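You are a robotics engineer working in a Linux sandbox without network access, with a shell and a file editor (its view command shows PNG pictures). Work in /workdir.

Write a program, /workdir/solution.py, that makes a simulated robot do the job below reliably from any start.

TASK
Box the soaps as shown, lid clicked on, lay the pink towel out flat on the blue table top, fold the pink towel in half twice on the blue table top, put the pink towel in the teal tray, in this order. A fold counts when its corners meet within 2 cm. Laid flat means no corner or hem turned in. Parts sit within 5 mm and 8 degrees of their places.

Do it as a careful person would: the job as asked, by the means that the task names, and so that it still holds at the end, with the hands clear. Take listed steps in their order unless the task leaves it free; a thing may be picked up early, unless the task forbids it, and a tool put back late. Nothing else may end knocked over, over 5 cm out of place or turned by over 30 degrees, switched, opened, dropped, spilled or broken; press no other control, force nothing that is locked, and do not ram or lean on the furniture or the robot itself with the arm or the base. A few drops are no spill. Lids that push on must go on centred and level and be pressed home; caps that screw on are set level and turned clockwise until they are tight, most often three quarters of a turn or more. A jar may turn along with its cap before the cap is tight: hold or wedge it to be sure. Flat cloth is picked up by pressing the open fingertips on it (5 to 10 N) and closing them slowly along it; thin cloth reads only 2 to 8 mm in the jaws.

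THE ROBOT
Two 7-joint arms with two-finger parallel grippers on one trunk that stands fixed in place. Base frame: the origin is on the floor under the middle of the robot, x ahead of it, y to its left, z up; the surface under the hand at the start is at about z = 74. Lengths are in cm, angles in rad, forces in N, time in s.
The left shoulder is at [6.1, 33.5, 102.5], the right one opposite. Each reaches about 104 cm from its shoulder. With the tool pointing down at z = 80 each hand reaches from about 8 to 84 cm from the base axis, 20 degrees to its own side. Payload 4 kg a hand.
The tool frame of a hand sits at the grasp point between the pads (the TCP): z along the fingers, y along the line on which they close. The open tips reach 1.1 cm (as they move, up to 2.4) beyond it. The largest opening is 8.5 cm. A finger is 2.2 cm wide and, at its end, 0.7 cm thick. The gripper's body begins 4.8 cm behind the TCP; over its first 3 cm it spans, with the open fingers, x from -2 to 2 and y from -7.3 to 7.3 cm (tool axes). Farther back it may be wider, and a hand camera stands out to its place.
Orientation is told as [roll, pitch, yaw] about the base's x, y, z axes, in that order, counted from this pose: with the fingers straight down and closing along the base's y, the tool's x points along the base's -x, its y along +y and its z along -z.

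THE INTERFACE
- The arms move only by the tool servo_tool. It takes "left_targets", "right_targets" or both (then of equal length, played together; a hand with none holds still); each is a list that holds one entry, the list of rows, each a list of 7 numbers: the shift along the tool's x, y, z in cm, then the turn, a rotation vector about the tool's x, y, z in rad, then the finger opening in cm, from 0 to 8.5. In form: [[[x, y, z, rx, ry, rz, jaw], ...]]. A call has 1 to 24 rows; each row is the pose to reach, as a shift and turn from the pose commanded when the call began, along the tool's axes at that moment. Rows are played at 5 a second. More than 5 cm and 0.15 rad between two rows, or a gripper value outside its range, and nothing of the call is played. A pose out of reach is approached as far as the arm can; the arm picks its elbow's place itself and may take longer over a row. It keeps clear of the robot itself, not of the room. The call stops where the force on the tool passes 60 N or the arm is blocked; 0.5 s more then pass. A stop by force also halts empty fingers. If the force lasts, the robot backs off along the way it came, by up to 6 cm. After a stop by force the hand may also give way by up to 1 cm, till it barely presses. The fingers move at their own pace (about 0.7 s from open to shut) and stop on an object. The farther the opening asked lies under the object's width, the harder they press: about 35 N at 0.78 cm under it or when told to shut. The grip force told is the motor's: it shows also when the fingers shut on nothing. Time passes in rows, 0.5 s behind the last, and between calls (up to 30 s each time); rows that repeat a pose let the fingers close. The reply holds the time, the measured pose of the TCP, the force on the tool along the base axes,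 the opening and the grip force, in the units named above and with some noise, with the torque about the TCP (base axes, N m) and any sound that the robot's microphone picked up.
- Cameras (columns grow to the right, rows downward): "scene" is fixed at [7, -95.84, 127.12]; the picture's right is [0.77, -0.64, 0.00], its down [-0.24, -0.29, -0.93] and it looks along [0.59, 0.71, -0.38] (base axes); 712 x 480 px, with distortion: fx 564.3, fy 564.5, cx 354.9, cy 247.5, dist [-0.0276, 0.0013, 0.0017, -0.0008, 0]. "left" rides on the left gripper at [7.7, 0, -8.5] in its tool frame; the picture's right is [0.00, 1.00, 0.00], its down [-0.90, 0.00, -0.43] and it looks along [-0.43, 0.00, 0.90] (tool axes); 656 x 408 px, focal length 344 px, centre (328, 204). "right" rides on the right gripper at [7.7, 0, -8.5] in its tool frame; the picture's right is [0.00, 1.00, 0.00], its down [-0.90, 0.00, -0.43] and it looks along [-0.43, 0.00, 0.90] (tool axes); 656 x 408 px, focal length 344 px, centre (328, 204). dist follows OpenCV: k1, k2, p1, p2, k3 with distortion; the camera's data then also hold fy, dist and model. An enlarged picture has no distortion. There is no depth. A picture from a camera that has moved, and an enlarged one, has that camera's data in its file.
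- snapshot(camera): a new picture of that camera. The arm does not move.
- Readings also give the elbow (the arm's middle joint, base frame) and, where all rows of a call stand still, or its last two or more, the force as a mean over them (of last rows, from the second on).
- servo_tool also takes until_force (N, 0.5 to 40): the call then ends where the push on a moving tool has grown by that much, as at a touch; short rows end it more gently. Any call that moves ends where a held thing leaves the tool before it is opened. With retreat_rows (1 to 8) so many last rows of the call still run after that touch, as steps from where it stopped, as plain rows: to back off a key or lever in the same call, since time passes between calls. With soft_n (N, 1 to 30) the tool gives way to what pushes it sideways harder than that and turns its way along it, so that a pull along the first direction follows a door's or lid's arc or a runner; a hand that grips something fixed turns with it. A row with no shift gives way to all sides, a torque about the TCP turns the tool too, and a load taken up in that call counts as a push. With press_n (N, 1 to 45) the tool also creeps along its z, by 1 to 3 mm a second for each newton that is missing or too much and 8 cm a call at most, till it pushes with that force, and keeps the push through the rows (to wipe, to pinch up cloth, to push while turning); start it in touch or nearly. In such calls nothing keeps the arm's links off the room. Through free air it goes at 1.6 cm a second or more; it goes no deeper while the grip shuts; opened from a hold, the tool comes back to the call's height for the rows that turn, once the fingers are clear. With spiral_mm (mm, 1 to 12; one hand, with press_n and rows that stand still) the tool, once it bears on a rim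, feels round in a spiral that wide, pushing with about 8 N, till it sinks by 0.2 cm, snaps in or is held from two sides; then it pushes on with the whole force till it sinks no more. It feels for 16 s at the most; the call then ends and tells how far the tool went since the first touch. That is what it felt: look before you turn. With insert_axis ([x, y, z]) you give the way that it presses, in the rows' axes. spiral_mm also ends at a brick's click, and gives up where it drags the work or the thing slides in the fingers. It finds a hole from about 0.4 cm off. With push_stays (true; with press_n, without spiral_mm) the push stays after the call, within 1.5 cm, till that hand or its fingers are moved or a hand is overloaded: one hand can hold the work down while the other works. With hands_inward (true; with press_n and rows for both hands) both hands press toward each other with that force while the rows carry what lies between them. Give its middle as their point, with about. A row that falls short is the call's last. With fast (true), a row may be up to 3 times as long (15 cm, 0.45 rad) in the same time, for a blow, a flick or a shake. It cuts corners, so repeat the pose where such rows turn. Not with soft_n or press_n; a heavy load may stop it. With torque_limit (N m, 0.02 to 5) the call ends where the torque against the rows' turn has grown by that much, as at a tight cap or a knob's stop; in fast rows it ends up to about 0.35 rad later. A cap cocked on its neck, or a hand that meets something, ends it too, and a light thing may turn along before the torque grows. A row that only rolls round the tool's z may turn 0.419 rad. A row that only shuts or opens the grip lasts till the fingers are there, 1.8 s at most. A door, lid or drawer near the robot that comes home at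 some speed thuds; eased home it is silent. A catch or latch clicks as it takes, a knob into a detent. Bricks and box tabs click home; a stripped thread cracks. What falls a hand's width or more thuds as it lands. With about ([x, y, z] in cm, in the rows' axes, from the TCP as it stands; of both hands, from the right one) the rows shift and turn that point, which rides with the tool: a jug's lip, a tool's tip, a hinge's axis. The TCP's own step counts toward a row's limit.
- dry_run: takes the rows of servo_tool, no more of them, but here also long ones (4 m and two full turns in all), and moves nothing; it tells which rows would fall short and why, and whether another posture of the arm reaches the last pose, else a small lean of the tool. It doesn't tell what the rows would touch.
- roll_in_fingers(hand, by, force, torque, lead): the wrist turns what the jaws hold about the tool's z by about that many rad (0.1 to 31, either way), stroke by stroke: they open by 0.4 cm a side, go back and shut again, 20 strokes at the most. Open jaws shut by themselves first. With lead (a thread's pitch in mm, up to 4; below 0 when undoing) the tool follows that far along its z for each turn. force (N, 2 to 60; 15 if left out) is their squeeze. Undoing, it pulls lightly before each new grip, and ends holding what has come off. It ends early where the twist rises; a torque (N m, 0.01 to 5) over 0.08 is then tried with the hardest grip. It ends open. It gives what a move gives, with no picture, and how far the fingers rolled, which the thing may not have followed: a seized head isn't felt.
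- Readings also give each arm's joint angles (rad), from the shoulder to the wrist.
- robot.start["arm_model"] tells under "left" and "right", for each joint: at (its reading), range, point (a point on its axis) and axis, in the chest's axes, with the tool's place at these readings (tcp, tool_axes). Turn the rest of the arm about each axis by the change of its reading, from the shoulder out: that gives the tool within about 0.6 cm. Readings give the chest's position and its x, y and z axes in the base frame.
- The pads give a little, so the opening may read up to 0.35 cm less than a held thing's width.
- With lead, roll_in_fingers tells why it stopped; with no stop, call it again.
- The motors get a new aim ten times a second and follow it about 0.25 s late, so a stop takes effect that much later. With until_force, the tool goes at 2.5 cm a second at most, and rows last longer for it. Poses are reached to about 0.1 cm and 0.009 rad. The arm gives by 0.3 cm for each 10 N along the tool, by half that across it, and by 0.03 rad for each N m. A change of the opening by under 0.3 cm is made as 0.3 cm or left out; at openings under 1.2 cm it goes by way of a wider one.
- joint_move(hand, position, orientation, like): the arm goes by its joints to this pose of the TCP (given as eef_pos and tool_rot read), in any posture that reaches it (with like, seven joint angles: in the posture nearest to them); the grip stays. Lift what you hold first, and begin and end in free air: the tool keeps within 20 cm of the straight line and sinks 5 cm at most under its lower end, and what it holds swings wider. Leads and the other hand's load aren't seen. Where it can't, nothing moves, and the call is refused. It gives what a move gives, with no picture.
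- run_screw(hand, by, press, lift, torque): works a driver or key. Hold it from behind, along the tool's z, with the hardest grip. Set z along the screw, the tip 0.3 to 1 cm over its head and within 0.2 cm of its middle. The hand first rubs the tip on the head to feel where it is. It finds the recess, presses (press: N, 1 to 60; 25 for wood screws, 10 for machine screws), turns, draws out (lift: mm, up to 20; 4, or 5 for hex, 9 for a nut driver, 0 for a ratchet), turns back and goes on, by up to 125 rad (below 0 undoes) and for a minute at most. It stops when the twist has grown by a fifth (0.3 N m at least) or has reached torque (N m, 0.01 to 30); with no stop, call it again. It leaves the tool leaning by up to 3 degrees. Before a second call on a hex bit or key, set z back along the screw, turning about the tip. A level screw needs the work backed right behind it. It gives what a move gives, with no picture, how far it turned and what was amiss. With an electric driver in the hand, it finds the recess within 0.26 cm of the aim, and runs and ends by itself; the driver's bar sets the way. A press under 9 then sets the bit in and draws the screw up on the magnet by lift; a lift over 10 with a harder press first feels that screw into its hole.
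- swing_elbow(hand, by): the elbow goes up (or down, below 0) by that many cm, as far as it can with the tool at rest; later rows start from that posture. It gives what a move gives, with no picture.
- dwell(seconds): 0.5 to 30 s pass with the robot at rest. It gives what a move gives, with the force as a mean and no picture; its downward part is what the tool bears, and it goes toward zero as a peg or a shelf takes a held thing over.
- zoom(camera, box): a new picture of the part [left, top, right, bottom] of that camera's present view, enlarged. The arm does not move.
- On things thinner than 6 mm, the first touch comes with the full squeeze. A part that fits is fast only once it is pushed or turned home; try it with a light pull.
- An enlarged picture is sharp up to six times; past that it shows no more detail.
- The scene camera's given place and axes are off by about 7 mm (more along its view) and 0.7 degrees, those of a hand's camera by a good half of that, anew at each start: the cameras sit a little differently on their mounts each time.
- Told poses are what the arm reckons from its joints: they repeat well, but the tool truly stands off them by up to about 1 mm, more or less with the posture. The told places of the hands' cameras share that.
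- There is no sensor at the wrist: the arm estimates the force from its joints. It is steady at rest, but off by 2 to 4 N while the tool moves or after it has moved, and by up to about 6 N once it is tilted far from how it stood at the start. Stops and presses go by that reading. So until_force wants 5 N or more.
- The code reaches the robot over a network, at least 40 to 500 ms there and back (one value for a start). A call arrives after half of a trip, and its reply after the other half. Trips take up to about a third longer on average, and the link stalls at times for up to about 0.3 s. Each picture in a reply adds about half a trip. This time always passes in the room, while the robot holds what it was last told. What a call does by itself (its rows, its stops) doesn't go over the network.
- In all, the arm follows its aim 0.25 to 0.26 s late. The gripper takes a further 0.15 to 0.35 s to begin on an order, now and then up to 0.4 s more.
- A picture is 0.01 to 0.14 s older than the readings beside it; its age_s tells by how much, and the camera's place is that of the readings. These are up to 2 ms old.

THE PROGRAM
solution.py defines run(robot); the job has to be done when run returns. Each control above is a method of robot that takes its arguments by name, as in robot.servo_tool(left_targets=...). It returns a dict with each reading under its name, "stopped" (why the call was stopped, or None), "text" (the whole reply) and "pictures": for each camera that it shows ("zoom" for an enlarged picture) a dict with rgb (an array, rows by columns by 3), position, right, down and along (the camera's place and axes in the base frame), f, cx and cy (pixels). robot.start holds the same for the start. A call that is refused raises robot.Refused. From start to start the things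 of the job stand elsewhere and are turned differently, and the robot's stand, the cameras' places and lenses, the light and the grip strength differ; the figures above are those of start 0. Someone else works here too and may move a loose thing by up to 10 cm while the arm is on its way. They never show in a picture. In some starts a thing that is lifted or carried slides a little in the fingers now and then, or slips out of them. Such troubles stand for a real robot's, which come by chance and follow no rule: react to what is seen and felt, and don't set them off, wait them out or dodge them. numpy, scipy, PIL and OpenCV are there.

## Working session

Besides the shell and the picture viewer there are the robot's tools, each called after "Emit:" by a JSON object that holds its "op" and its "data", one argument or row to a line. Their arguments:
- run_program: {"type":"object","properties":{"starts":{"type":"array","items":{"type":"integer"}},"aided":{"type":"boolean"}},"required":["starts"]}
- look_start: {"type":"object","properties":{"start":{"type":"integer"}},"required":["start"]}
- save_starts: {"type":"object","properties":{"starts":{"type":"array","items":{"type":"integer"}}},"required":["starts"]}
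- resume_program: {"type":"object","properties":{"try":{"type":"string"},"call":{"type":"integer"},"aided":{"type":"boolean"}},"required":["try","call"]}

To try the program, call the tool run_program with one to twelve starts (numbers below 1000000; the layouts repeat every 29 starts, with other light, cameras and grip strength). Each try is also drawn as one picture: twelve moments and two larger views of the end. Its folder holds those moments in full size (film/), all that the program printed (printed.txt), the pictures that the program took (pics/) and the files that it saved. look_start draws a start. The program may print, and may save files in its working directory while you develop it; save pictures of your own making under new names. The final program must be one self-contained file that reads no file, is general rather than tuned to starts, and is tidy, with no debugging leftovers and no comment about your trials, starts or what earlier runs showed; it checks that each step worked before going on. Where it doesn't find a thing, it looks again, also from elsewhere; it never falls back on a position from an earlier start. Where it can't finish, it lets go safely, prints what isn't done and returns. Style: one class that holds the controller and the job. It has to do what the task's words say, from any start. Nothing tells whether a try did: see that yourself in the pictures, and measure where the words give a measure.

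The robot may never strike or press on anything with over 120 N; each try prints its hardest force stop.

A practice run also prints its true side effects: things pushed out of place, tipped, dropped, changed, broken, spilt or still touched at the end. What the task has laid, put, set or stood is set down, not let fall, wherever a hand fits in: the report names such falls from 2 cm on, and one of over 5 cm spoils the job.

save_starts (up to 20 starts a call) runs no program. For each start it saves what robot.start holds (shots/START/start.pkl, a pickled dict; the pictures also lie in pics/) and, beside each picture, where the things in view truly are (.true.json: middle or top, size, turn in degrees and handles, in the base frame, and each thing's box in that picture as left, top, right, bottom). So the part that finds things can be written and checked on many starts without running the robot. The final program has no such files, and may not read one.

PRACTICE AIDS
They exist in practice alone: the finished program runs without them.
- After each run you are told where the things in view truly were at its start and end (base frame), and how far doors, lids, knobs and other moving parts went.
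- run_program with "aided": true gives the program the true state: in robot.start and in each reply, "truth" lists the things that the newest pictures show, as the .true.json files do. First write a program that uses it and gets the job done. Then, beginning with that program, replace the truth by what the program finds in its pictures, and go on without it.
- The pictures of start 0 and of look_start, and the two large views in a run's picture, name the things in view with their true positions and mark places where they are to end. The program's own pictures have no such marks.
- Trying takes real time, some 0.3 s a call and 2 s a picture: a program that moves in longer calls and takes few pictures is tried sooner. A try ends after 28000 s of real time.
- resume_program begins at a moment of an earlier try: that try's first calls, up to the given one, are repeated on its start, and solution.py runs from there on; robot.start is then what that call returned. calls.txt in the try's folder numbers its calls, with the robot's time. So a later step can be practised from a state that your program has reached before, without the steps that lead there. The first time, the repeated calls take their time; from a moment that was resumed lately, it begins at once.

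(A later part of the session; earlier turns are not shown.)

```bash
cd /workdir; wc -l src/*.py; cat mk.sh; cat src/a_head.py src/d_vision.py
```

```text
   28 src/a_head.py
   46 src/b1_geom.py
  120 src/b2_shapes.py
  206 src/c_motion.py
  214 src/d_vision.py
   92 src/e_survey.py
  396 src/f_soap.py
  141 src/g_towel_eye.py
  248 src/h_towel.py
  133 src/i_fold.py
  116 src/j_tray.py
   47 src/k_job.py
 1787 total
#!/bin/bash
# mk.sh [dev files...]   (no args: final plain build)
cd /workdir
if [ -z "$1" ]; then cat src/*.py > solution.py; else cat src/*.py dev/proxy.py "$@" > solution.py; fi
python3 dev/lint.py && wc -l solution.py
"""Box the soaps, then spread the towel, fold it twice and put it in the tray.

Lengths are in cm, angles in rad, places in the robot's base frame. A hand's pose is
[x, y, z, yaw, lean x, lean y, jaw]: yaw is pi with the camera on the far side, and the
lean is the way the fingers point off the vertical. A thing's place is [x, y, yaw].
"""
import itertools
import math
from types import SimpleNamespace as Record

import cv2
import numpy as np
from scipy import ndimage
from scipy.optimize import least_squares
from scipy.spatial import KDTree
from scipy.spatial.distance import pdist
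from scipy.spatial.transform import Rotation

PI = math.pi
HANDS = ("left", "right")
SIDE = {"left": 1.0, "right": -1.0}
POINTING_DOWN = np.diag([-1.0, 1.0, -1.0])
UPRIGHT = (0.0, 0.0)

TABLE = 74.0
WRIST = 31.0        # from the TCP back to the middle of the wrist
REACH = 71.5        # from the shoulder to the wrist, short of a straight elbow
OPEN = 8.5

    # ------------------------------------------------------------------ pictures

    def look(self, hand):
        return self.develop(hand, self.call("snapshot", camera=hand)["pictures"][hand])

    def develop(self, hand, picture):
        """A view: the picture, balanced on the table's colour, with a mask for each colour."""
        rgb = picture["rgb"].astype(np.float32) + 3
        smooth = cv2.GaussianBlur(rgb, (0, 0), 0.9)
        tint = np.log(smooth / smooth[..., 1:2])
        blueness = tint[..., 2] - tint[..., 0]
        table = (blueness > 0.15) & (tint[..., 2] > -0.4 * tint[..., 0] - 0.02) & (tint[..., 0] < -0.04)
        table &= smooth[..., 1] > 45
        axes = np.array([picture[way] for way in ("right", "down", "along")]).T
        if hand not in self.cast:
            self.cast[hand] = np.median(tint[table], axis=0) - TABLE_TINT
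            self.stalk[hand] = (picture["position"] - self.position(hand)) @ axes
        # Overexposed channels have no cast. The towel's red is the first to clip, and is made good from its blue.
        clipped = smooth > 253
        tint -= self.cast[hand] * ~(clipped & clipped[..., 1:2])
        red, blue = tint[..., 0], tint[..., 2]
        lost = clipped[..., 0] * np.maximum(2.45 * blue - red, 0)
        rgb[..., 0] *= np.exp(lost)
        hue = (np.degrees(np.arctan2(blue, red + lost)) + 30) % 360 - 30
        coloured = (np.hypot(red + lost, blue) > 0.12) & (smooth.max(axis=2) > 21)
        masks = {colour: (hue > low) & (hue <= high) & coloured for colour, (low, high) in HUES.items()}
        if self.steps_done:
            masks["pink"] |= clipped.all(axis=2)
        level = np.median(smooth[..., 1][masks["blue"]]) if masks["blue"].sum() > 3000 else 100.0
        share, light = (cv2.blur(masks["blue"] * value, (91, 91)) for value in (np.float32(1), smooth[..., 1]))
        shaded = 1.15 * (light + 0.02 * level) / (share + 0.02)
        masks["white"] = (np.hypot(red, blue) <= 0.12) & (smooth[..., 1] > np.minimum(1.05 * level, shaded))
        view = Record(hand=hand, rgb=rgb * np.exp(-self.cast[hand]).astype(np.float32) / level, masks=masks,
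                      told=frame(self.position(hand) + axes @ self.stalk[hand], axes),
                      focal=picture["f"], centre=np.array([picture["cx"], picture["cy"]]),
                      hidden=np.zeros(rgb.shape[:2], np.uint8))
        for piece in fingers(self.width(hand)):
            self.hide(view, carry(self.tool(hand), piece), 0.3)
        view.bare = view.hidden.copy()
        if self.leaflet is not None:
            self.hide(view, carry(self.leaflet, LEAFLET_HULL), 0.5)
        return view

    def hide(self, view, points, margin):
        """Marks the hull of these points as a part of the view that tells nothing."""
        points = (points[:, None] + margin * np.vstack([np.eye(3), -np.eye(3)])).reshape(-1, 3)
        pixels = np.clip(self.project(view, points), -9000, 9000).astype(np.int32)
        cv2.fillConvexPoly(view.hidden, cv2.convexHull(pixels), 1)

    def project(self, view, points):
        camera = view.told @ nudge(self.mount[view.hand])
        seen = (np.asarray(points, float) - camera[:3, 3]) @ camera[:3, :3]
        return view.centre + view.focal * seen[..., :2] / np.maximum(seen[..., 2:], 0.5)

    @staticmethod
    def sample(image, pixels, outside=0.0):
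        pixels = pixels.astype(np.float32)
        return cv2.remap(image.astype(np.float32), pixels[..., 0], pixels[..., 1], cv2.INTER_LINEAR,
                         borderValue=outside)

    @staticmethod
    def cells(low, high, height):
        x, y = np.meshgrid(np.arange(low[0], high[0], CELL), np.arange(low[1], high[1], CELL), indexing="ij")
        return np.stack([x, y, np.full_like(x, height)], axis=-1)

    def vote(self, views, colours, cells):
        """For each cell: 1 where the views show one of these colours, -1 where another, 0 where none sees it."""
        total, count = 0.0, 0.0
        for view in views:
            pixels = self.project(view, cells)
            seen = self.sample(view.hidden, pixels, 1.0) < 0.5
            mask = sum((view.masks[colour] for colour in colours), np.zeros(view.hidden.shape, bool))
            total = total + seen * (2 * self.sample(mask, pixels) - 1)
            count = count + seen
        return total / np.maximum(count, 1)

    # ------------------------------------------------------------------ rigid things

    def outline(self, view, thing, reach):
        """Points on the thing's expected outline, and where the picture has that edge near them."""
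        model = KINDS[thing.kind]
        hulls = []
        for piece in model.pieces:
            pixels = self.project(view, carry(thing.frame, piece)).astype(np.float32)
            order = cv2.convexHull(pixels, returnPoints=False)[:, 0]
            hulls.append((piece[order], pixels[order]))
        points, normals = [np.zeros((0, 3))], [np.zeros((0, 2))]
        for corners, pixels in hulls:
            for k in range(len(corners)):
                side = pixels[k] - pixels[k - 1]
                count = min(int(np.linalg.norm(side) / 4), 60)
                shares = (np.arange(count)[:, None] + 0.5) / max(count, 1)
                points.append(corners[k - 1] + shares * (corners[k] - corners[k - 1]))
                normals.append(np.tile(-leftward(unit(side)), (count, 1)))
        points, normals = np.concatenate(points), np.concatenate(normals)
        pixels = self.project(view, carry(thing.frame, points))
        outer = [all(cv2.pointPolygonTest(hull, tuple(map(float, pixel)), False) < 0 for _, hull in hulls)
                 for pixel in pixels + 1.5 * normals]
        points, normals, pixels = points[outer], normals[outer], pixels[outer]
        if not len(points):
            return Record(points=points, normals=normals, pixels=pixels, visible=0, total=1)
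        steps = np.arange(-reach - 3, reach + 3.1, 0.5)
        probes = pixels[:, None] + steps[None, :, None] * normals[:, None]
        mask = view.masks[model.colour] | view.masks[SHADED.get(model.colour, model.colour)]
        inside = self.sample(mask, probes) > 0.5
        hidden = self.sample(view.hidden, probes, 1.0) > 0.2
        leaves = inside[:, :-5] & ~(inside | hidden)[:, 1:-4] & ~(inside | hidden)[:, 5:]
        leaves[:, :5] = False
        last = leaves.shape[1] - 1 - np.argmax(leaves[:, ::-1], axis=1)
        colours, each = self.sample(view.rgb, probes), np.arange(len(probes))
        inner, outer = (colours[each[:, None], np.clip(last[:, None] + span, 0, len(steps) - 1)].mean(axis=1)
                        for span in (np.arange(-6, -2), np.arange(3, 7)))
        # Shadows change the background's brightness, so that part of the contrast counts less.
        shade = ((inner - outer) * outer).sum(axis=1) / np.maximum((outer ** 2).sum(axis=1), 1e-6)
        contrast = inner - outer * (1 + 0.8 * shade[:, None])
        drop = np.maximum(-np.diff((colours * contrast[:, None]).sum(axis=2), axis=1), 0) ** 2
        drop *= abs(np.arange(drop.shape[1]) - last[:, None]) <= 4
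        offsets = (drop * (steps[:-1] + 0.25)).sum(axis=1) / np.maximum(drop.sum(axis=1), 1e-14)
        found = leaves.any(axis=1)
        return Record(points=points[found], normals=normals[found], total=len(points),
                      pixels=(pixels + offsets[:, None] * normals)[found],
                      visible=int((found | ~hidden[:, len(steps) // 2]).sum()))

    def fit(self, views, things, slack=ON_TABLE, reaches=(10, 5, 3, 2), tolerance=1.0, calibrate=None):
        """Moves the things, and if asked that hand's camera mount, till their outlines lie on the edges.

        Each thing is told which share of its visible outline matches, and which share is visible.
        """
        free = slack > 0
        starts = [thing.frame.copy() for thing in things]
        spread = np.concatenate([np.tile(slack[free], len(things)), MOUNT_SLACK if calibrate else []])
        guess = np.zeros(len(spread))
        if calibrate:
            guess[-6:] = self.mount[calibrate] / MOUNT_SLACK

        def misfit(values):
            changes = values * spread
            for k, thing in enumerate(things):
                change = np.zeros(6)
                change[free] = changes[k * free.sum():(k + 1) * free.sum()]
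                thing.frame = starts[k] @ nudge(change)
            if calibrate:
                self.mount[calibrate] = changes[-6:]
            gaps = [((self.project(view, carry(thing.frame, edge.points)) - edge.pixels) * edge.normals).sum(axis=1)
                    for view, thing, edge in edges]
            return np.concatenate(gaps + [values])

        def soften(squares):
            scale = np.full(len(squares), (reach / 4) ** 2)
            scale[len(squares) - len(spread):] = 1e4
            ratio = 1 + squares / scale
            return np.array([scale * np.log(ratio), 1 / ratio, np.zeros_like(ratio)])

        for reach in reaches:
            edges = [(view, thing, self.outline(view, thing, reach)) for view in views for thing in things]
            guess = least_squares(misfit, guess, loss=soften, max_nfev=12, xtol=1e-3).x
            misfit(guess)
        for thing in things:
            scales = [view.focal / np.linalg.norm((view.told - thing.frame)[:3, 3]) for view in views]
            own = [self.outline(view, thing, tolerance + 0.07 * scale) for view, scale in zip(views, scales)]
            visible = sum(edge.visible for edge in own)
            thing.match = sum(len(edge.points) for edge in own) / max(visible, 1)
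            thing.visible = visible / sum(edge.total for edge in own)

    def spot(self, views, name, count, around=None, least_match=0.4):
        """Up to so many things of this kind, on the whole table or around a point, the clearest first."""
        model = KINDS[name]
        low, high = (self.table.near - 3, self.table.right), (self.table.near + 68, self.table.left + 3)
        if around is not None:
            low, high = np.maximum(low, around[:2] - 28), np.minimum(high, around[:2] + 28)
        cells = self.cells(low, high, TABLE + (0.5 if name == "grid" else 0.6 * model.size[2]))
        colours = ("yellow", "white", "green") if name == "dish" else (model.colour,)
        votes = self.vote(views, colours, cells).astype(np.float32)
        if name == "grid":
            votes = cv2.morphologyEx(votes, cv2.MORPH_CLOSE, np.ones((5, 5)))
        span = int((np.hypot(*model.size[:2]) / 2 + 1.5) / CELL)
        offsets = np.mgrid[-span:span + 1, -span:span + 1].transpose(1, 2, 0) * CELL
        yaws, scores = np.arange(0, PI, PI / 24), []
        for yaw in yaws:
            beyond = (abs(offsets @ turn(0, 0, yaw)[:2, :2]) - model.size[:2] / 2).max(axis=-1)
            core, ring = beyond < 0, (beyond > 0.3) & (beyond < 1.3)
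            pattern = (core / core.sum() - 0.7 * ring / ring.sum()).astype(np.float32)
            scores.append(cv2.filter2D(votes, -1, pattern, borderType=cv2.BORDER_CONSTANT))
        best, turned, things = np.max(scores, axis=0), np.argmax(scores, axis=0), []
        best[cells[..., 0] < self.table.near + 1] = 0
        for _ in range(count + 3):
            peak = np.unravel_index(np.argmax(best), best.shape)
            if best[peak] < 0.55 or len(things) == count:
                break
            thing = Record(kind=name, frame=lying(cells[peak], yaws[turned[peak]]))
            best[(abs(carry(np.linalg.inv(thing.frame), cells)[..., :2]) < model.size[:2] / 2 + 1.5).all(axis=-1)] = 0
            rivals = [thing]
            if name == "tray":
                rivals.append(Record(kind=name, frame=thing.frame @ nudge([0, 0, 0, 0, 0, PI / 2])))
            for rival in rivals:
                self.fit(views, [rival], reaches=(24, 14, 8, 5) if name == "tray" else (14, 8, 5), tolerance=3.5)
            thing = max(rivals, key=lambda rival: rival.match)
            if thing.match > least_match and (name not in ("dish", "lid") or self.dish_or_lid(views, thing) == name):
                things.append(thing)
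        return things

    def dish_or_lid(self, views, thing):
        """From above, the dish shows the lines of its rim, while the lid is smooth."""
        across, along = np.meshgrid(np.linspace(-2.45, 2.45, 50), np.linspace(-5, 5, 30))
        top = np.stack([along, across, np.full_like(along, KINDS[thing.kind].size[2])], axis=-1)
        steps = []
        for view in views:
            pixels = self.project(view, carry(thing.frame, top))
            rows = (self.sample(view.hidden, pixels, 1.0) < 0.5).all(axis=1)
            if rows.sum() >= 10:
                profile = np.log(self.sample(view.rgb[..., 1], pixels[rows])).mean(axis=0)
                steps.append(abs(profile[4:] - 2 * profile[2:-2] + profile[:-4]).max())
        return None if not steps else "dish" if np.percentile(steps, 30) > 0.12 else "lid"
```

```bash
cd /workdir; cat src/b1_geom.py src/b2_shapes.py src/c_motion.py src/e_survey.py
```

```text
def unit(vector):
    vector = np.asarray(vector, float)
    return vector / max(np.linalg.norm(vector), 1e-9)


def heading(angle):
    return np.array([np.cos(angle), np.sin(angle)])


def bearing(vector):
    return np.arctan2(vector[1], vector[0])


def leftward(vector):
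    return np.array([-vector[1], vector[0]])


def nearest(angle, reference, period=2 * PI):
    """The angle, changed by whole periods to lie nearest to the reference."""
    return (angle - reference + period / 2) % period - period / 2 + reference


def turn(*vector):
    return Rotation.from_rotvec(vector).as_matrix()


def tool_axes(yaw, lean=UPRIGHT):
    return turn(lean[1], -lean[0], 0) @ turn(0, 0, yaw) @ POINTING_DOWN


def yaw_and_lean(axes):
    lean = unit(axes[:2, 2]) * math.acos(min(1.0, -axes[2, 2]))
    return bearing((turn(lean[1], -lean[0], 0).T @ axes @ POINTING_DOWN)[:2, 0]), lean


def largest(mask, within=True):
    """The connected patch of the mask that has the most cells in this region."""
    labels = ndimage.label(mask)[0]
    counted = labels[mask & within]
    return labels == (np.bincount(counted).argmax() if len(counted) else -1)


def outermost(points, way):
    return points[np.argmax(points @ way)]


def at_height(places, height):
    return np.concatenate([places, np.full_like(places[..., :1], height)], axis=-1)


def frame(position, axes):
    matrix = np.eye(4)
    matrix[:3, :3], matrix[:3, 3] = axes, position
    return matrix


def lying(point, yaw, height=TABLE):
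    """The frame of a thing that stands level, with its foot at this height."""
    return frame([point[0], point[1], height], turn(0, 0, yaw))


def shifted(matrix, step):
    return frame([step[0], step[1], 0], np.eye(3)) @ matrix


def raised(matrix, height):
    return frame([*matrix[:2, 3], height], matrix[:3, :3])


def nudge(change):
    return frame(change[:3], turn(*change[3:]))


def carry(matrix, points):
    return np.asarray(points, float) @ matrix[:3, :3].T + matrix[:3, 3]


def yaw_of(matrix):
    return bearing(matrix[:2, 0])


def box_distance(box, half, points):
    """From these points to the box with this middle frame; below zero inside it."""
    beyond = abs(carry(np.linalg.inv(box), points)) - half
    return np.linalg.norm(np.maximum(beyond, 0), axis=-1) + np.minimum(beyond.max(axis=-1), 0)


def block(length, width, foot, top, radius=0.0, upright_edges_only=False):
    """Points whose hull is a box with rounded edges."""
    rounding = radius * np.array([1, 1, not upright_edges_only])
    half = np.array([length, width, top - foot]) / 2 - rounding
    bulges = np.array([unit(way) for way in itertools.product((0, 1), repeat=3) if any(way)]) * rounding
    points = [np.array(signs) * (half + bulges) for signs in itertools.product((-1, 1), repeat=3)]
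    return np.unique(np.concatenate(points) + [0, 0, (foot + top) / 2], axis=0)


def tip_length(jaw):
    """How far the fingertips reach beyond the TCP at this opening."""
    return 2.4 - 1.3 * (max(jaw, 0.0) / OPEN) ** 2.3


def fingers(jaw):
    """The pads and the links behind them, as convex pieces in the tool's frame."""
    face, tip = jaw / 2, tip_length(jaw)
    pad = [(1.1, face, tip), (1.1, face + 0.7, tip), (1.1, face, tip - 3.8), (1.1, face + 1.1, tip - 3.8)]
    link = [(1.4, face, tip - 3.5), (1.4, face + 1.4, tip - 3.5), (1.9, face, tip - 4.8),
            (1.4, face + 3.1, tip - 4.8), (1.4, 6.9, -7.0), (1.9, 1.0, -7.0)]
    return [np.concatenate([np.array(piece) * [front, side, 1] for front in (-1, 1)])
            for piece in (pad, link) for side in (-1, 1)]


def kind(colour, size, *pieces):
    return Record(colour=colour, size=np.array(size), pieces=pieces)


KINDS = {
    "dish": kind("yellow", (14.4, 5.8, 2.2), block(14.4, 5.8, 0, 1.2, 0.05), block(13.7, 5.12, 1.2, 2.2)),
    "lid": kind("yellow", (14.4, 5.8, 2.8), block(14.4, 5.8, 0, 2.8, 0.2)),
    "box": kind("yellow", (14.4, 5.8, 4.0), block(14.4, 5.8, 0, 4.0, 0.2)),
    "grid": kind("white", (13.0, 4.4, 2.8), block(13.0, 4.2, 0.35, 0.5), block(0.3, 4.4, 0.5, 2.8)),
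    "soap": kind("green", (5.8, 4.1, 2.5), block(5.75, 4.05, 0, 2.5, 0.55)),
    "tray": kind("teal", (22.0, 26.0, 3.5), block(21.9, 25.9, 0, 3.5, 1.7, True)),
}
# The leaflet's frame is in the middle of its foot, with x to the back: the card's corners, then its base's.
LEAFLET_HULL = np.array([[x, y, z] for x, z in ((0, 0), (13.5, 26.5), (19.3, 0)) for y in (-21.0, 21.0)])

# The hand behind its fingers, as balls in the tool's frame: x, y, z, radius.
HAND_BALLS = np.array([[0, 0, -10, 4.2], [0, 0, -15, 4.7], [0, 0, -21, 4.7], [0, 0, -28, 5.2], [8.3, 0, -9.7, 2.3],
                       [6, 2.8, -16, 2.4], [6, -2.8, -16, 2.4], [-5, 0, -10.5, 2.4]])
# How each part is held: the tool's yaw on it, the fingertips' height over its foot, its width there, and the
# openings to come at it, to hold it and to let it go.
GRIPS = {
    "grid": Record(yaw=PI / 2, tips=1.2, width=0.3, wide=3.0, tight=0.0, loose=2.0),
    "soap": Record(yaw=0.0, tips=0.9, width=4.05, wide=6.4, tight=3.2, loose=5.2),
    "lid": Record(yaw=0.0, tips=1.0, width=5.75, wide=8.2, tight=5.0, loose=7.6),
    "box": Record(yaw=0.0, tips=1.8, width=5.75, wide=8.2, tight=5.0, loose=7.6),
}
# Where the parts' feet sit in the dish's frame.
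GRID_SEAT, SOAP_SEATS, LID_SEAT = (0, 0, 0.4), ((3.3, 0, 0.9), (-3.3, 0, 0.9)), (0, 0, 1.2)
TOWEL, HALF, QUARTER = (37.5, 29.2), (38.2, 14.8), (19.3, 15.2)
# Where a hand lands in the first fold, from the corner under it: to the right, and short of the hem.
LANDING = {"left": (2.1, 1.45), "right": (-1.1, 1.3)}
# The same in the second fold: toward the hems, and beyond the lower end.
SECOND_LANDING = np.array([0.25, -6.5])
# How far apart corners may be seen. The outline hides the inner layers of the folded towel, so that gets less.
MEETING = {"half": 1.95, "quarter": 1.65, "carried": 1.75, "tray": 1.65}
DRIFT = (0.0, 0.1, 0.4, 0.75)   # of the four layers toward their hems, from the lowest up, as the towel is carried
HEM_SLANTS = np.array([[0, 0.15], [-0.2, 0]])   # from a corner to its rounded edges, for the outline and the top layer
ATTEMPTS = 12
OVERHANG = 3.4      # of the folded towel over the table's edge, for a finger to get under it
GRIP_INSET = 4.0    # of the hold on the folded towel, from its loose corners
TRAY_FLOOR = TABLE + 0.4
STEPS = ("box the soaps", "lay the towel out flat", "fold the towel in half twice", "put the towel in the tray")
HOVER = 83.5        # of the TCP, for a close look
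CARRY = 4.1         # of a carried part's foot over the table

# Hues (degrees) of log(red / green), log(blue / green), once the table top has TABLE_TINT.
TABLE_TINT = np.array([-0.18, 0.0, 0.16])
HUES = {"pink": (-15, 70), "blue": (105, 162), "teal": (162, 203), "green": (203, 257), "yellow": (257, 320)}
SHADED = {"yellow": "green", "green": "teal"}    # upright sides take on the table's blue
CELL = 0.25                                 # of the maps that pictures are turned into
ON_TABLE = np.array([3, 3, 0, 0, 0, 0.5])   # how far a fit may shift and turn a thing, in its own axes
ASKEW = np.array([2, 2, 1.5, 0.2, 0.2, 0.3])
MOUNT_SLACK = np.array([0.4, 0.4, 0.4, 0.007, 0.007, 0.007])


class SoapAndTowelJob:
    def __init__(self, robot):
        self.robot = robot
        self.reading = dict(robot.start)
        self.jaw = {hand: OPEN for hand in HANDS}
        chest = np.array(robot.start["chest position"])
        self.cast, self.stalk = {}, {}
        self.mount = {hand: np.zeros(6) for hand in HANDS}
        self.sounds = ""
        self.steps_done = self.attempt = 0
        self.table = self.leaflet = self.dish = self.tray = None
        self.loose, self.seated = [], []
        self.held = self.grip = self.grip_seen = self.view = None
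        self.lane = 4.0     # the y of the towel's middle when it is laid out
        self.cloth = self.clutter = np.zeros((0, 2))
        self.shoulder = {hand: chest + [6.1, 33.3 * SIDE[hand], 0] for hand in HANDS}

    # ------------------------------------------------------------------ arms

    def call(self, control, **arguments):
        reply = getattr(self.robot, control)(**arguments)
        self.reading.update(reply)
        return reply

    def position(self, hand):
        return np.array(self.reading[hand + "_eef_pos"], float)

    def axes(self, hand):
        return Rotation.from_euler("xyz", self.reading[hand + "_tool_rot"]).as_matrix() @ POINTING_DOWN

    def tool(self, hand):
        return frame(self.position(hand), self.axes(hand))

    def width(self, hand):
        return self.reading[hand + "_gripper_width"]

    def easy_yaw(self, hand, point):
        """The yaw that leaves the last joint in the middle of its range."""
        return PI + bearing(np.asarray(point[:2]) - self.shoulder[hand][:2])

    def pose(self, hand):
        position, (yaw, lean) = self.position(hand), yaw_and_lean(self.axes(hand))
        wound = self.easy_yaw(hand, position) - SIDE[hand] * self.reading[hand + "_joint angles"][6]
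        return np.array([*position, nearest(yaw, wound), *lean, self.jaw[hand]])

    def reaches(self, hand, point, lean=UPRIGHT):
        wrist = np.asarray(point) - WRIST * tool_axes(0, lean)[:, 2]
        return np.linalg.norm(wrist - self.shoulder[hand]) <= REACH

    def drawn_in(self, hand, point, lean):
        """The point, moved level toward the shoulder as far as the hand needs to get there."""
        inward = np.array([*unit((self.shoulder[hand] - point)[:2]), 0])
        places = point + np.outer(np.arange(0, 6, 0.5), inward)
        return next((place for place in places if self.reaches(hand, place, lean)), point)

    def lean_to_reach(self, hand, point):
        """The least outward lean with which the hand gets there."""
        outward = unit((np.asarray(point) - self.shoulder[hand])[:2])
        return next((outward * lean for lean in np.arange(0, 0.9, 0.05) if self.reaches(hand, point, outward * lean)),
                    outward * 0.9)

    def move(self, ways, pace=4.0, rows=1, rest=0, **options):
        """Leads the hands through their waypoints together; tells whether they got to the end.

        A waypoint may give "at" or "by", "yaw", "lean" and "jaw"; the rest stays as it is.
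        """
        stops = {hand: [self.pose(hand)] for hand in ways}
        for hand, way in ways.items():
            for waypoint in way:
                pose = stops[hand][-1].copy()
                pose[:3] = waypoint.get("at", pose[:3] + waypoint.get("by", 0.0))
                if "yaw" in waypoint:
                    pose[3] = nearest(waypoint["yaw"], self.easy_yaw(hand, pose))
                pose[4:6] = waypoint.get("lean", pose[4:6])
                pose[6] = self.jaw[hand] = float(np.clip(waypoint.get("jaw", pose[6]), 0, OPEN))
                stops[hand].append(pose)
        stops = np.array(list(stops.values()))
        track = []
        for start, end in zip(stops.swapaxes(0, 1), stops.swapaxes(0, 1)[1:]):
            change = end - start
            shift = np.linalg.norm(change[:, :3], axis=1).max()
            twist = (abs(change[:, 3]) + np.linalg.norm(change[:, 4:6], axis=1)).max()
            count = max(rows, math.ceil(shift / pace), math.ceil(twist / 0.13))
            track += [start + change * k / count for k in range(1, count + 1)]
        track += [track[-1]] * rest
        for first in range(0, len(track), 24):
            targets = {hand + "_targets": [[self.row(hand, poses[k]) for poses in track[first:first + 24]]]
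                       for k, hand in enumerate(ways)}
            reply = self.call("servo_tool", **targets, **options)
            self.sounds += str(reply.get("heard") or "")
            if reply["stopped"] or any("out of reach" in key for key in reply):
                return False
        return True

    def row(self, hand, pose):
        back = self.axes(hand).T
        twist = Rotation.from_matrix(back @ tool_axes(pose[3], pose[4:6])).as_rotvec()
        shift = back @ (pose[:3] - self.position(hand))
        return [float(value) for value in (*shift, *twist, np.clip(pose[6], 0, OPEN))]

    def go(self, hand, *way, **options):
        return self.move({hand: way}, **options)

    def bear_down(self, hands, force):
        """Lets the hands sink till they rest on something; gives the reading that means this force there."""
        force += max(0.0, *(self.reading[hand + "_force"][2] - 1 for hand in hands))
        for _ in range(8):
            before = {hand: self.position(hand)[2] for hand in hands}
            self.move({hand: [{}] for hand in hands}, rows=7, press_n=force)
            if all(before[hand] - self.position(hand)[2] < 0.2 for hand in hands):
                break
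        return force

    def settle_posture(self, hand, point, yaw=PI, lean=UPRIGHT):
        """Goes to a pose high in free air by the joints, into the posture with the elbow on top."""
        pan = self.easy_yaw(hand, point) - PI
        roll = nearest(yaw, pan + PI) - pan - PI
        like = [-SIDE[hand] * pan, 0.3, 0.0, 1.7, 0.0, 1.1, -SIDE[hand] * roll]
        orientation = Rotation.from_matrix(tool_axes(yaw, lean) @ POINTING_DOWN).as_euler("xyz")
        try:
            self.call("joint_move", hand=hand, position=[float(value) for value in point],
                      orientation=orientation.tolist(), like=[float(value) for value in like])
        except self.robot.Refused:
            self.go(hand, dict(at=point, yaw=yaw, lean=lean))

    def is_wound_up(self, hand):
        angles = self.reading[hand + "_joint angles"]
        return abs(angles[2]) > 1.5 or abs(angles[4]) > 1.7 or angles[5] < 0

    def rise(self, hand, height):
        if self.position(hand)[2] < height - 0.3:
            point = [*self.position(hand)[:2], height]
            lean = self.pose(hand)[4:6]
            if not self.reaches(hand, point, lean):
                lean = self.lean_to_reach(hand, point)
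            self.go(hand, dict(at=point, lean=lean))

    def stand_by(self, hand):
        """Takes the empty hand out of the way, to its own side."""
        self.rise(hand, 86)
        point = [46, 38 * SIDE[hand], 99]
        self.travel(hand, point, PI, jaw=OPEN)
        if self.is_wound_up(hand):
            self.settle_posture(hand, point)

    def get_ready(self, hand, height=86.0):
        """Lifts the empty hand, and mends the arm's posture where that has left the wrist near its stops."""
        self.rise(hand, height)
        if self.is_wound_up(hand):
            self.stand_by(hand)

    # ------------------------------------------------------------------ room to move

    def leaflet_room(self, points):
        slope = math.atan2(*LEAFLET_HULL[2, ::2])
        card = self.leaflet @ nudge([0, 0, 0, 0, slope, 0]) @ nudge([6, 0, 14.9, 0, 0, 0])
        return box_distance(card, [6, 21, 14.9], points)

    def room(self, points, besides=(), cloth=True):
        """From these points to the nearest thing on the table."""
        points = np.asarray(points, float)
        gaps = [self.leaflet_room(points)]
        for thing in self.loose + [self.dish, self.tray]:
            if thing is not None and not any(thing is other for other in (self.held, *besides)):
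                size = KINDS[thing.kind].size + [0, 0, 1.2 * (thing.kind == "dish")]
                gaps.append(box_distance(thing.frame @ nudge([0, 0, size[2] / 2, 0, 0, 0]), size / 2, points))
        for spots, height, margin in [(self.clutter, 3.8, 0.0)] + [(self.cloth, 4.5, 0.6)] * cloth:
            if len(spots):
                across = KDTree(spots).query(points[:, :2])[0]
                gaps.append(np.hypot(across, np.maximum(points[:, 2] - TABLE - height, 0)) - margin)
        return np.min(gaps, axis=0)

    def hand_room(self, point, yaw, lean, jaw, **ignored):
        balls = np.vstack([HAND_BALLS, np.pad(np.concatenate(fingers(jaw)), ((0, 0), (0, 1)))])
        tool = frame(point, tool_axes(yaw, lean))
        return (self.room(carry(tool, balls[:, :3]), **ignored) - balls[:, 3]).min()

    def travel(self, hand, point, yaw, lean=UPRIGHT, jaw=None, besides=(), **options):
        """Goes to a pose by the first of a few ways that keeps the hand clear, and a part that it holds."""
        start = self.pose(hand)
        goal = np.array([*point, nearest(yaw, self.easy_yaw(hand, point)), *lean, start[6] if jaw is None else jaw])
        inward = [-12, 0, 0, 0, 0, 0, 0]
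        ways = [[goal], [np.r_[goal[:3], start[3], goal[4:]], goal], [np.r_[start[:3], goal[3], start[4:]], goal],
                [start + inward, goal], [goal + inward, goal], [start + inward, goal + inward, goal]]

        def room(way):
            gaps = [1.5]
            for pose in np.concatenate([np.linspace(a, b, 9)[1:] for a, b in zip([start] + way, way)])[:-1]:
                gaps.append(self.hand_room(pose[:3], pose[3], pose[4:6], pose[6], besides=besides, cloth=False))
                if self.held is not None:
                    place = frame(pose[:3], tool_axes(pose[3], pose[4:6])) @ self.grip
                    gaps.append(self.leaflet_room(self.footprint(self.held, place)).min())
            return min(gaps)

        way = ways[0] if room(ways[0]) >= 1.5 else max(ways, key=room)
        return self.go(hand, *[dict(at=pose[:3], yaw=pose[3], lean=pose[4:6], jaw=pose[6]) for pose in way], **options)

    def overlook(self, hand, point, height=104.0, lean=0.42):
        """A view from above, with this point on the table in the part that the fingers leave free."""
        x = point[0] - (lean - 0.15) * (height - 63)
        too_far = max(x - self.table.near - 26, 0)
        self.get_ready(hand)
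        self.travel(hand, [x - too_far, point[1], height], PI, (lean + min(too_far / 55, 0.3), 0), OPEN)
        return self.look(hand)

    # ------------------------------------------------------------------ survey

    def survey(self):
        """Finds everything on the table, if need be in a second round of views from farther out."""
        stations = [((37, 24, 104), PI, 0.42), ((50, 29, 102), 1.5 * PI, 0), ((50, 21, 102), 0.5 * PI, 0),
                    ((60, 24, 107), PI, 0.55)]
        for aside in (0, 10):
            views = {hand: [] for hand in HANDS}
            self.leaflet = None
            for hand in HANDS:
                self.settle_posture(hand, [44, 26 * SIDE[hand], 104])
            for (x, y, z), yaw, lean in stations:
                self.move({hand: [dict(at=[x, (y + aside) * side, z], yaw=yaw * side, lean=(lean, 0), jaw=OPEN)]
                           for hand, side in SIDE.items()})
                for hand in HANDS:
                    views[hand].append(self.look(hand))
            self.study(views["left"], views["right"])
            if self.leaflet is not None and self.dish and self.tray:
                return
        raise RuntimeError("the leaflet, the soap dish or the tray is not to be seen")

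    def study(self, left, right):
        """Finds the things in these views, and from their outlines how the cameras truly sit on the hands."""
        far = [left[-1], right[-1]]
        self.find_table(left + right)
        self.find_leaflet(far)
        if self.leaflet is None:
            return
        for view in left + right:
            self.hide(view, carry(self.leaflet, LEAFLET_HULL), 0.8)
        for least_match in (0.15, 0.4):
            self.find_parts(left, least_match)
            self.tray = next(iter(self.spot(right, "tray", 1, least_match=least_match)), None)
            for views, things in ((left, self.loose + [self.dish]), (right, [self.tray])):
                if any(things):
                    self.fit(views, list(filter(None, things)), reaches=(14, 10, 6, 3, 2), calibrate=views[0].hand)
        self.find_table(left + right)
        self.find_leaflet(far)
        self.map_cloth(left + right)

    def find_table(self, views):
        cells = self.cells((15, -85), (70, 85), TABLE)
        top = largest(ndimage.binary_opening(self.vote(views, HUES, cells) > 0.2, iterations=2))
        if not top.any():
            raise RuntimeError("the blue table top is not to be seen")
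        x, y = np.where(top, cells[..., 0], np.nan), np.where(top, cells[..., 1], np.nan)
        rows, columns = top.any(axis=1), top.any(axis=0)
        self.table = Record(near=np.percentile(np.nanmin(x[:, columns], axis=0), 30),
                            left=np.percentile(np.nanmax(y[rows], axis=1), 70),
                            right=np.percentile(np.nanmin(y[rows], axis=1), 30))

    def find_leaflet(self, views):
        """Its foot is the long straight front of the largest white patch."""
        views = [Record(**dict(vars(view), hidden=view.bare)) for view in views]
        cells = self.cells((self.table.near + 20, self.table.right), (self.table.near + 66, self.table.left), TABLE)
        printed = ndimage.binary_opening(self.vote(views, ["white", "yellow", "green"], cells) > -0.1, iterations=2)
        paper = largest(printed & (self.vote(views, [], cells) < 0))
        first, columns = paper.argmax(axis=0), np.arange(paper.shape[1])
        margin = ndimage.binary_dilation(self.vote(views, ["white"], cells) > -0.1, iterations=1)
        front = cells[first, columns, :2][paper.any(axis=0) & margin[first, columns]]
        if len(front) > 60:
            lines = [(yaw, abs((front - point) @ heading(yaw)) < 0.6)
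                     for yaw in np.arange(-0.6, 0.6, 0.015) for point in front[::8]]
            yaw, on_line = max(lines, key=lambda line: line[1].sum())
            self.leaflet = lying(front[on_line][[0, -1]].mean(axis=0), yaw)

    def check_leaflet(self):
        """The leaflet may have been moved, and it is the one tall thing that the hands come near."""
        self.find_leaflet([self.overlook("left", (self.table.near + 38, max(self.leaflet[1, 3], 0) + 4), 107, 0.55)])

    def find_parts(self, views, least_match=0.4):
        """Notes the dish and the parts that do not sit in it."""
        self.dish = next(iter(self.spot(views, "dish", 1, least_match=least_match)), self.dish)
        parts = [part for name, count in (("grid", 1), ("soap", 2), ("lid", 1))
                 for part in self.spot(views, name, count, least_match=least_match)]
        self.loose = [part for part in parts if self.dish is None or not any(
            part.kind == name and np.linalg.norm(carry(self.dish.frame, seat)[:2] - part.frame[:2, 3]) < 2
            for name, seat in self.seated)]

    def map_cloth(self, views):
        near = self.table.near
        cells = self.cells((near, self.table.right), (near + 55, self.table.left), TABLE + 1.5)[::4, ::4]
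        self.cloth = cells[self.vote(views, ["pink"], cells) > 0.1, :2]

    def views_round(self):
        return [self.overlook("left", (self.table.near + x, y), height, lean)
                for x, y, height, lean in ((14, 28, 104, 0.42), (40, 22, 107, 0.55), (56, 36, 107, 0.55))]

    def look_round(self):
        """Looks for the parts anew, from above."""
        self.keeping_ends(self.find_parts, self.views_round())
```

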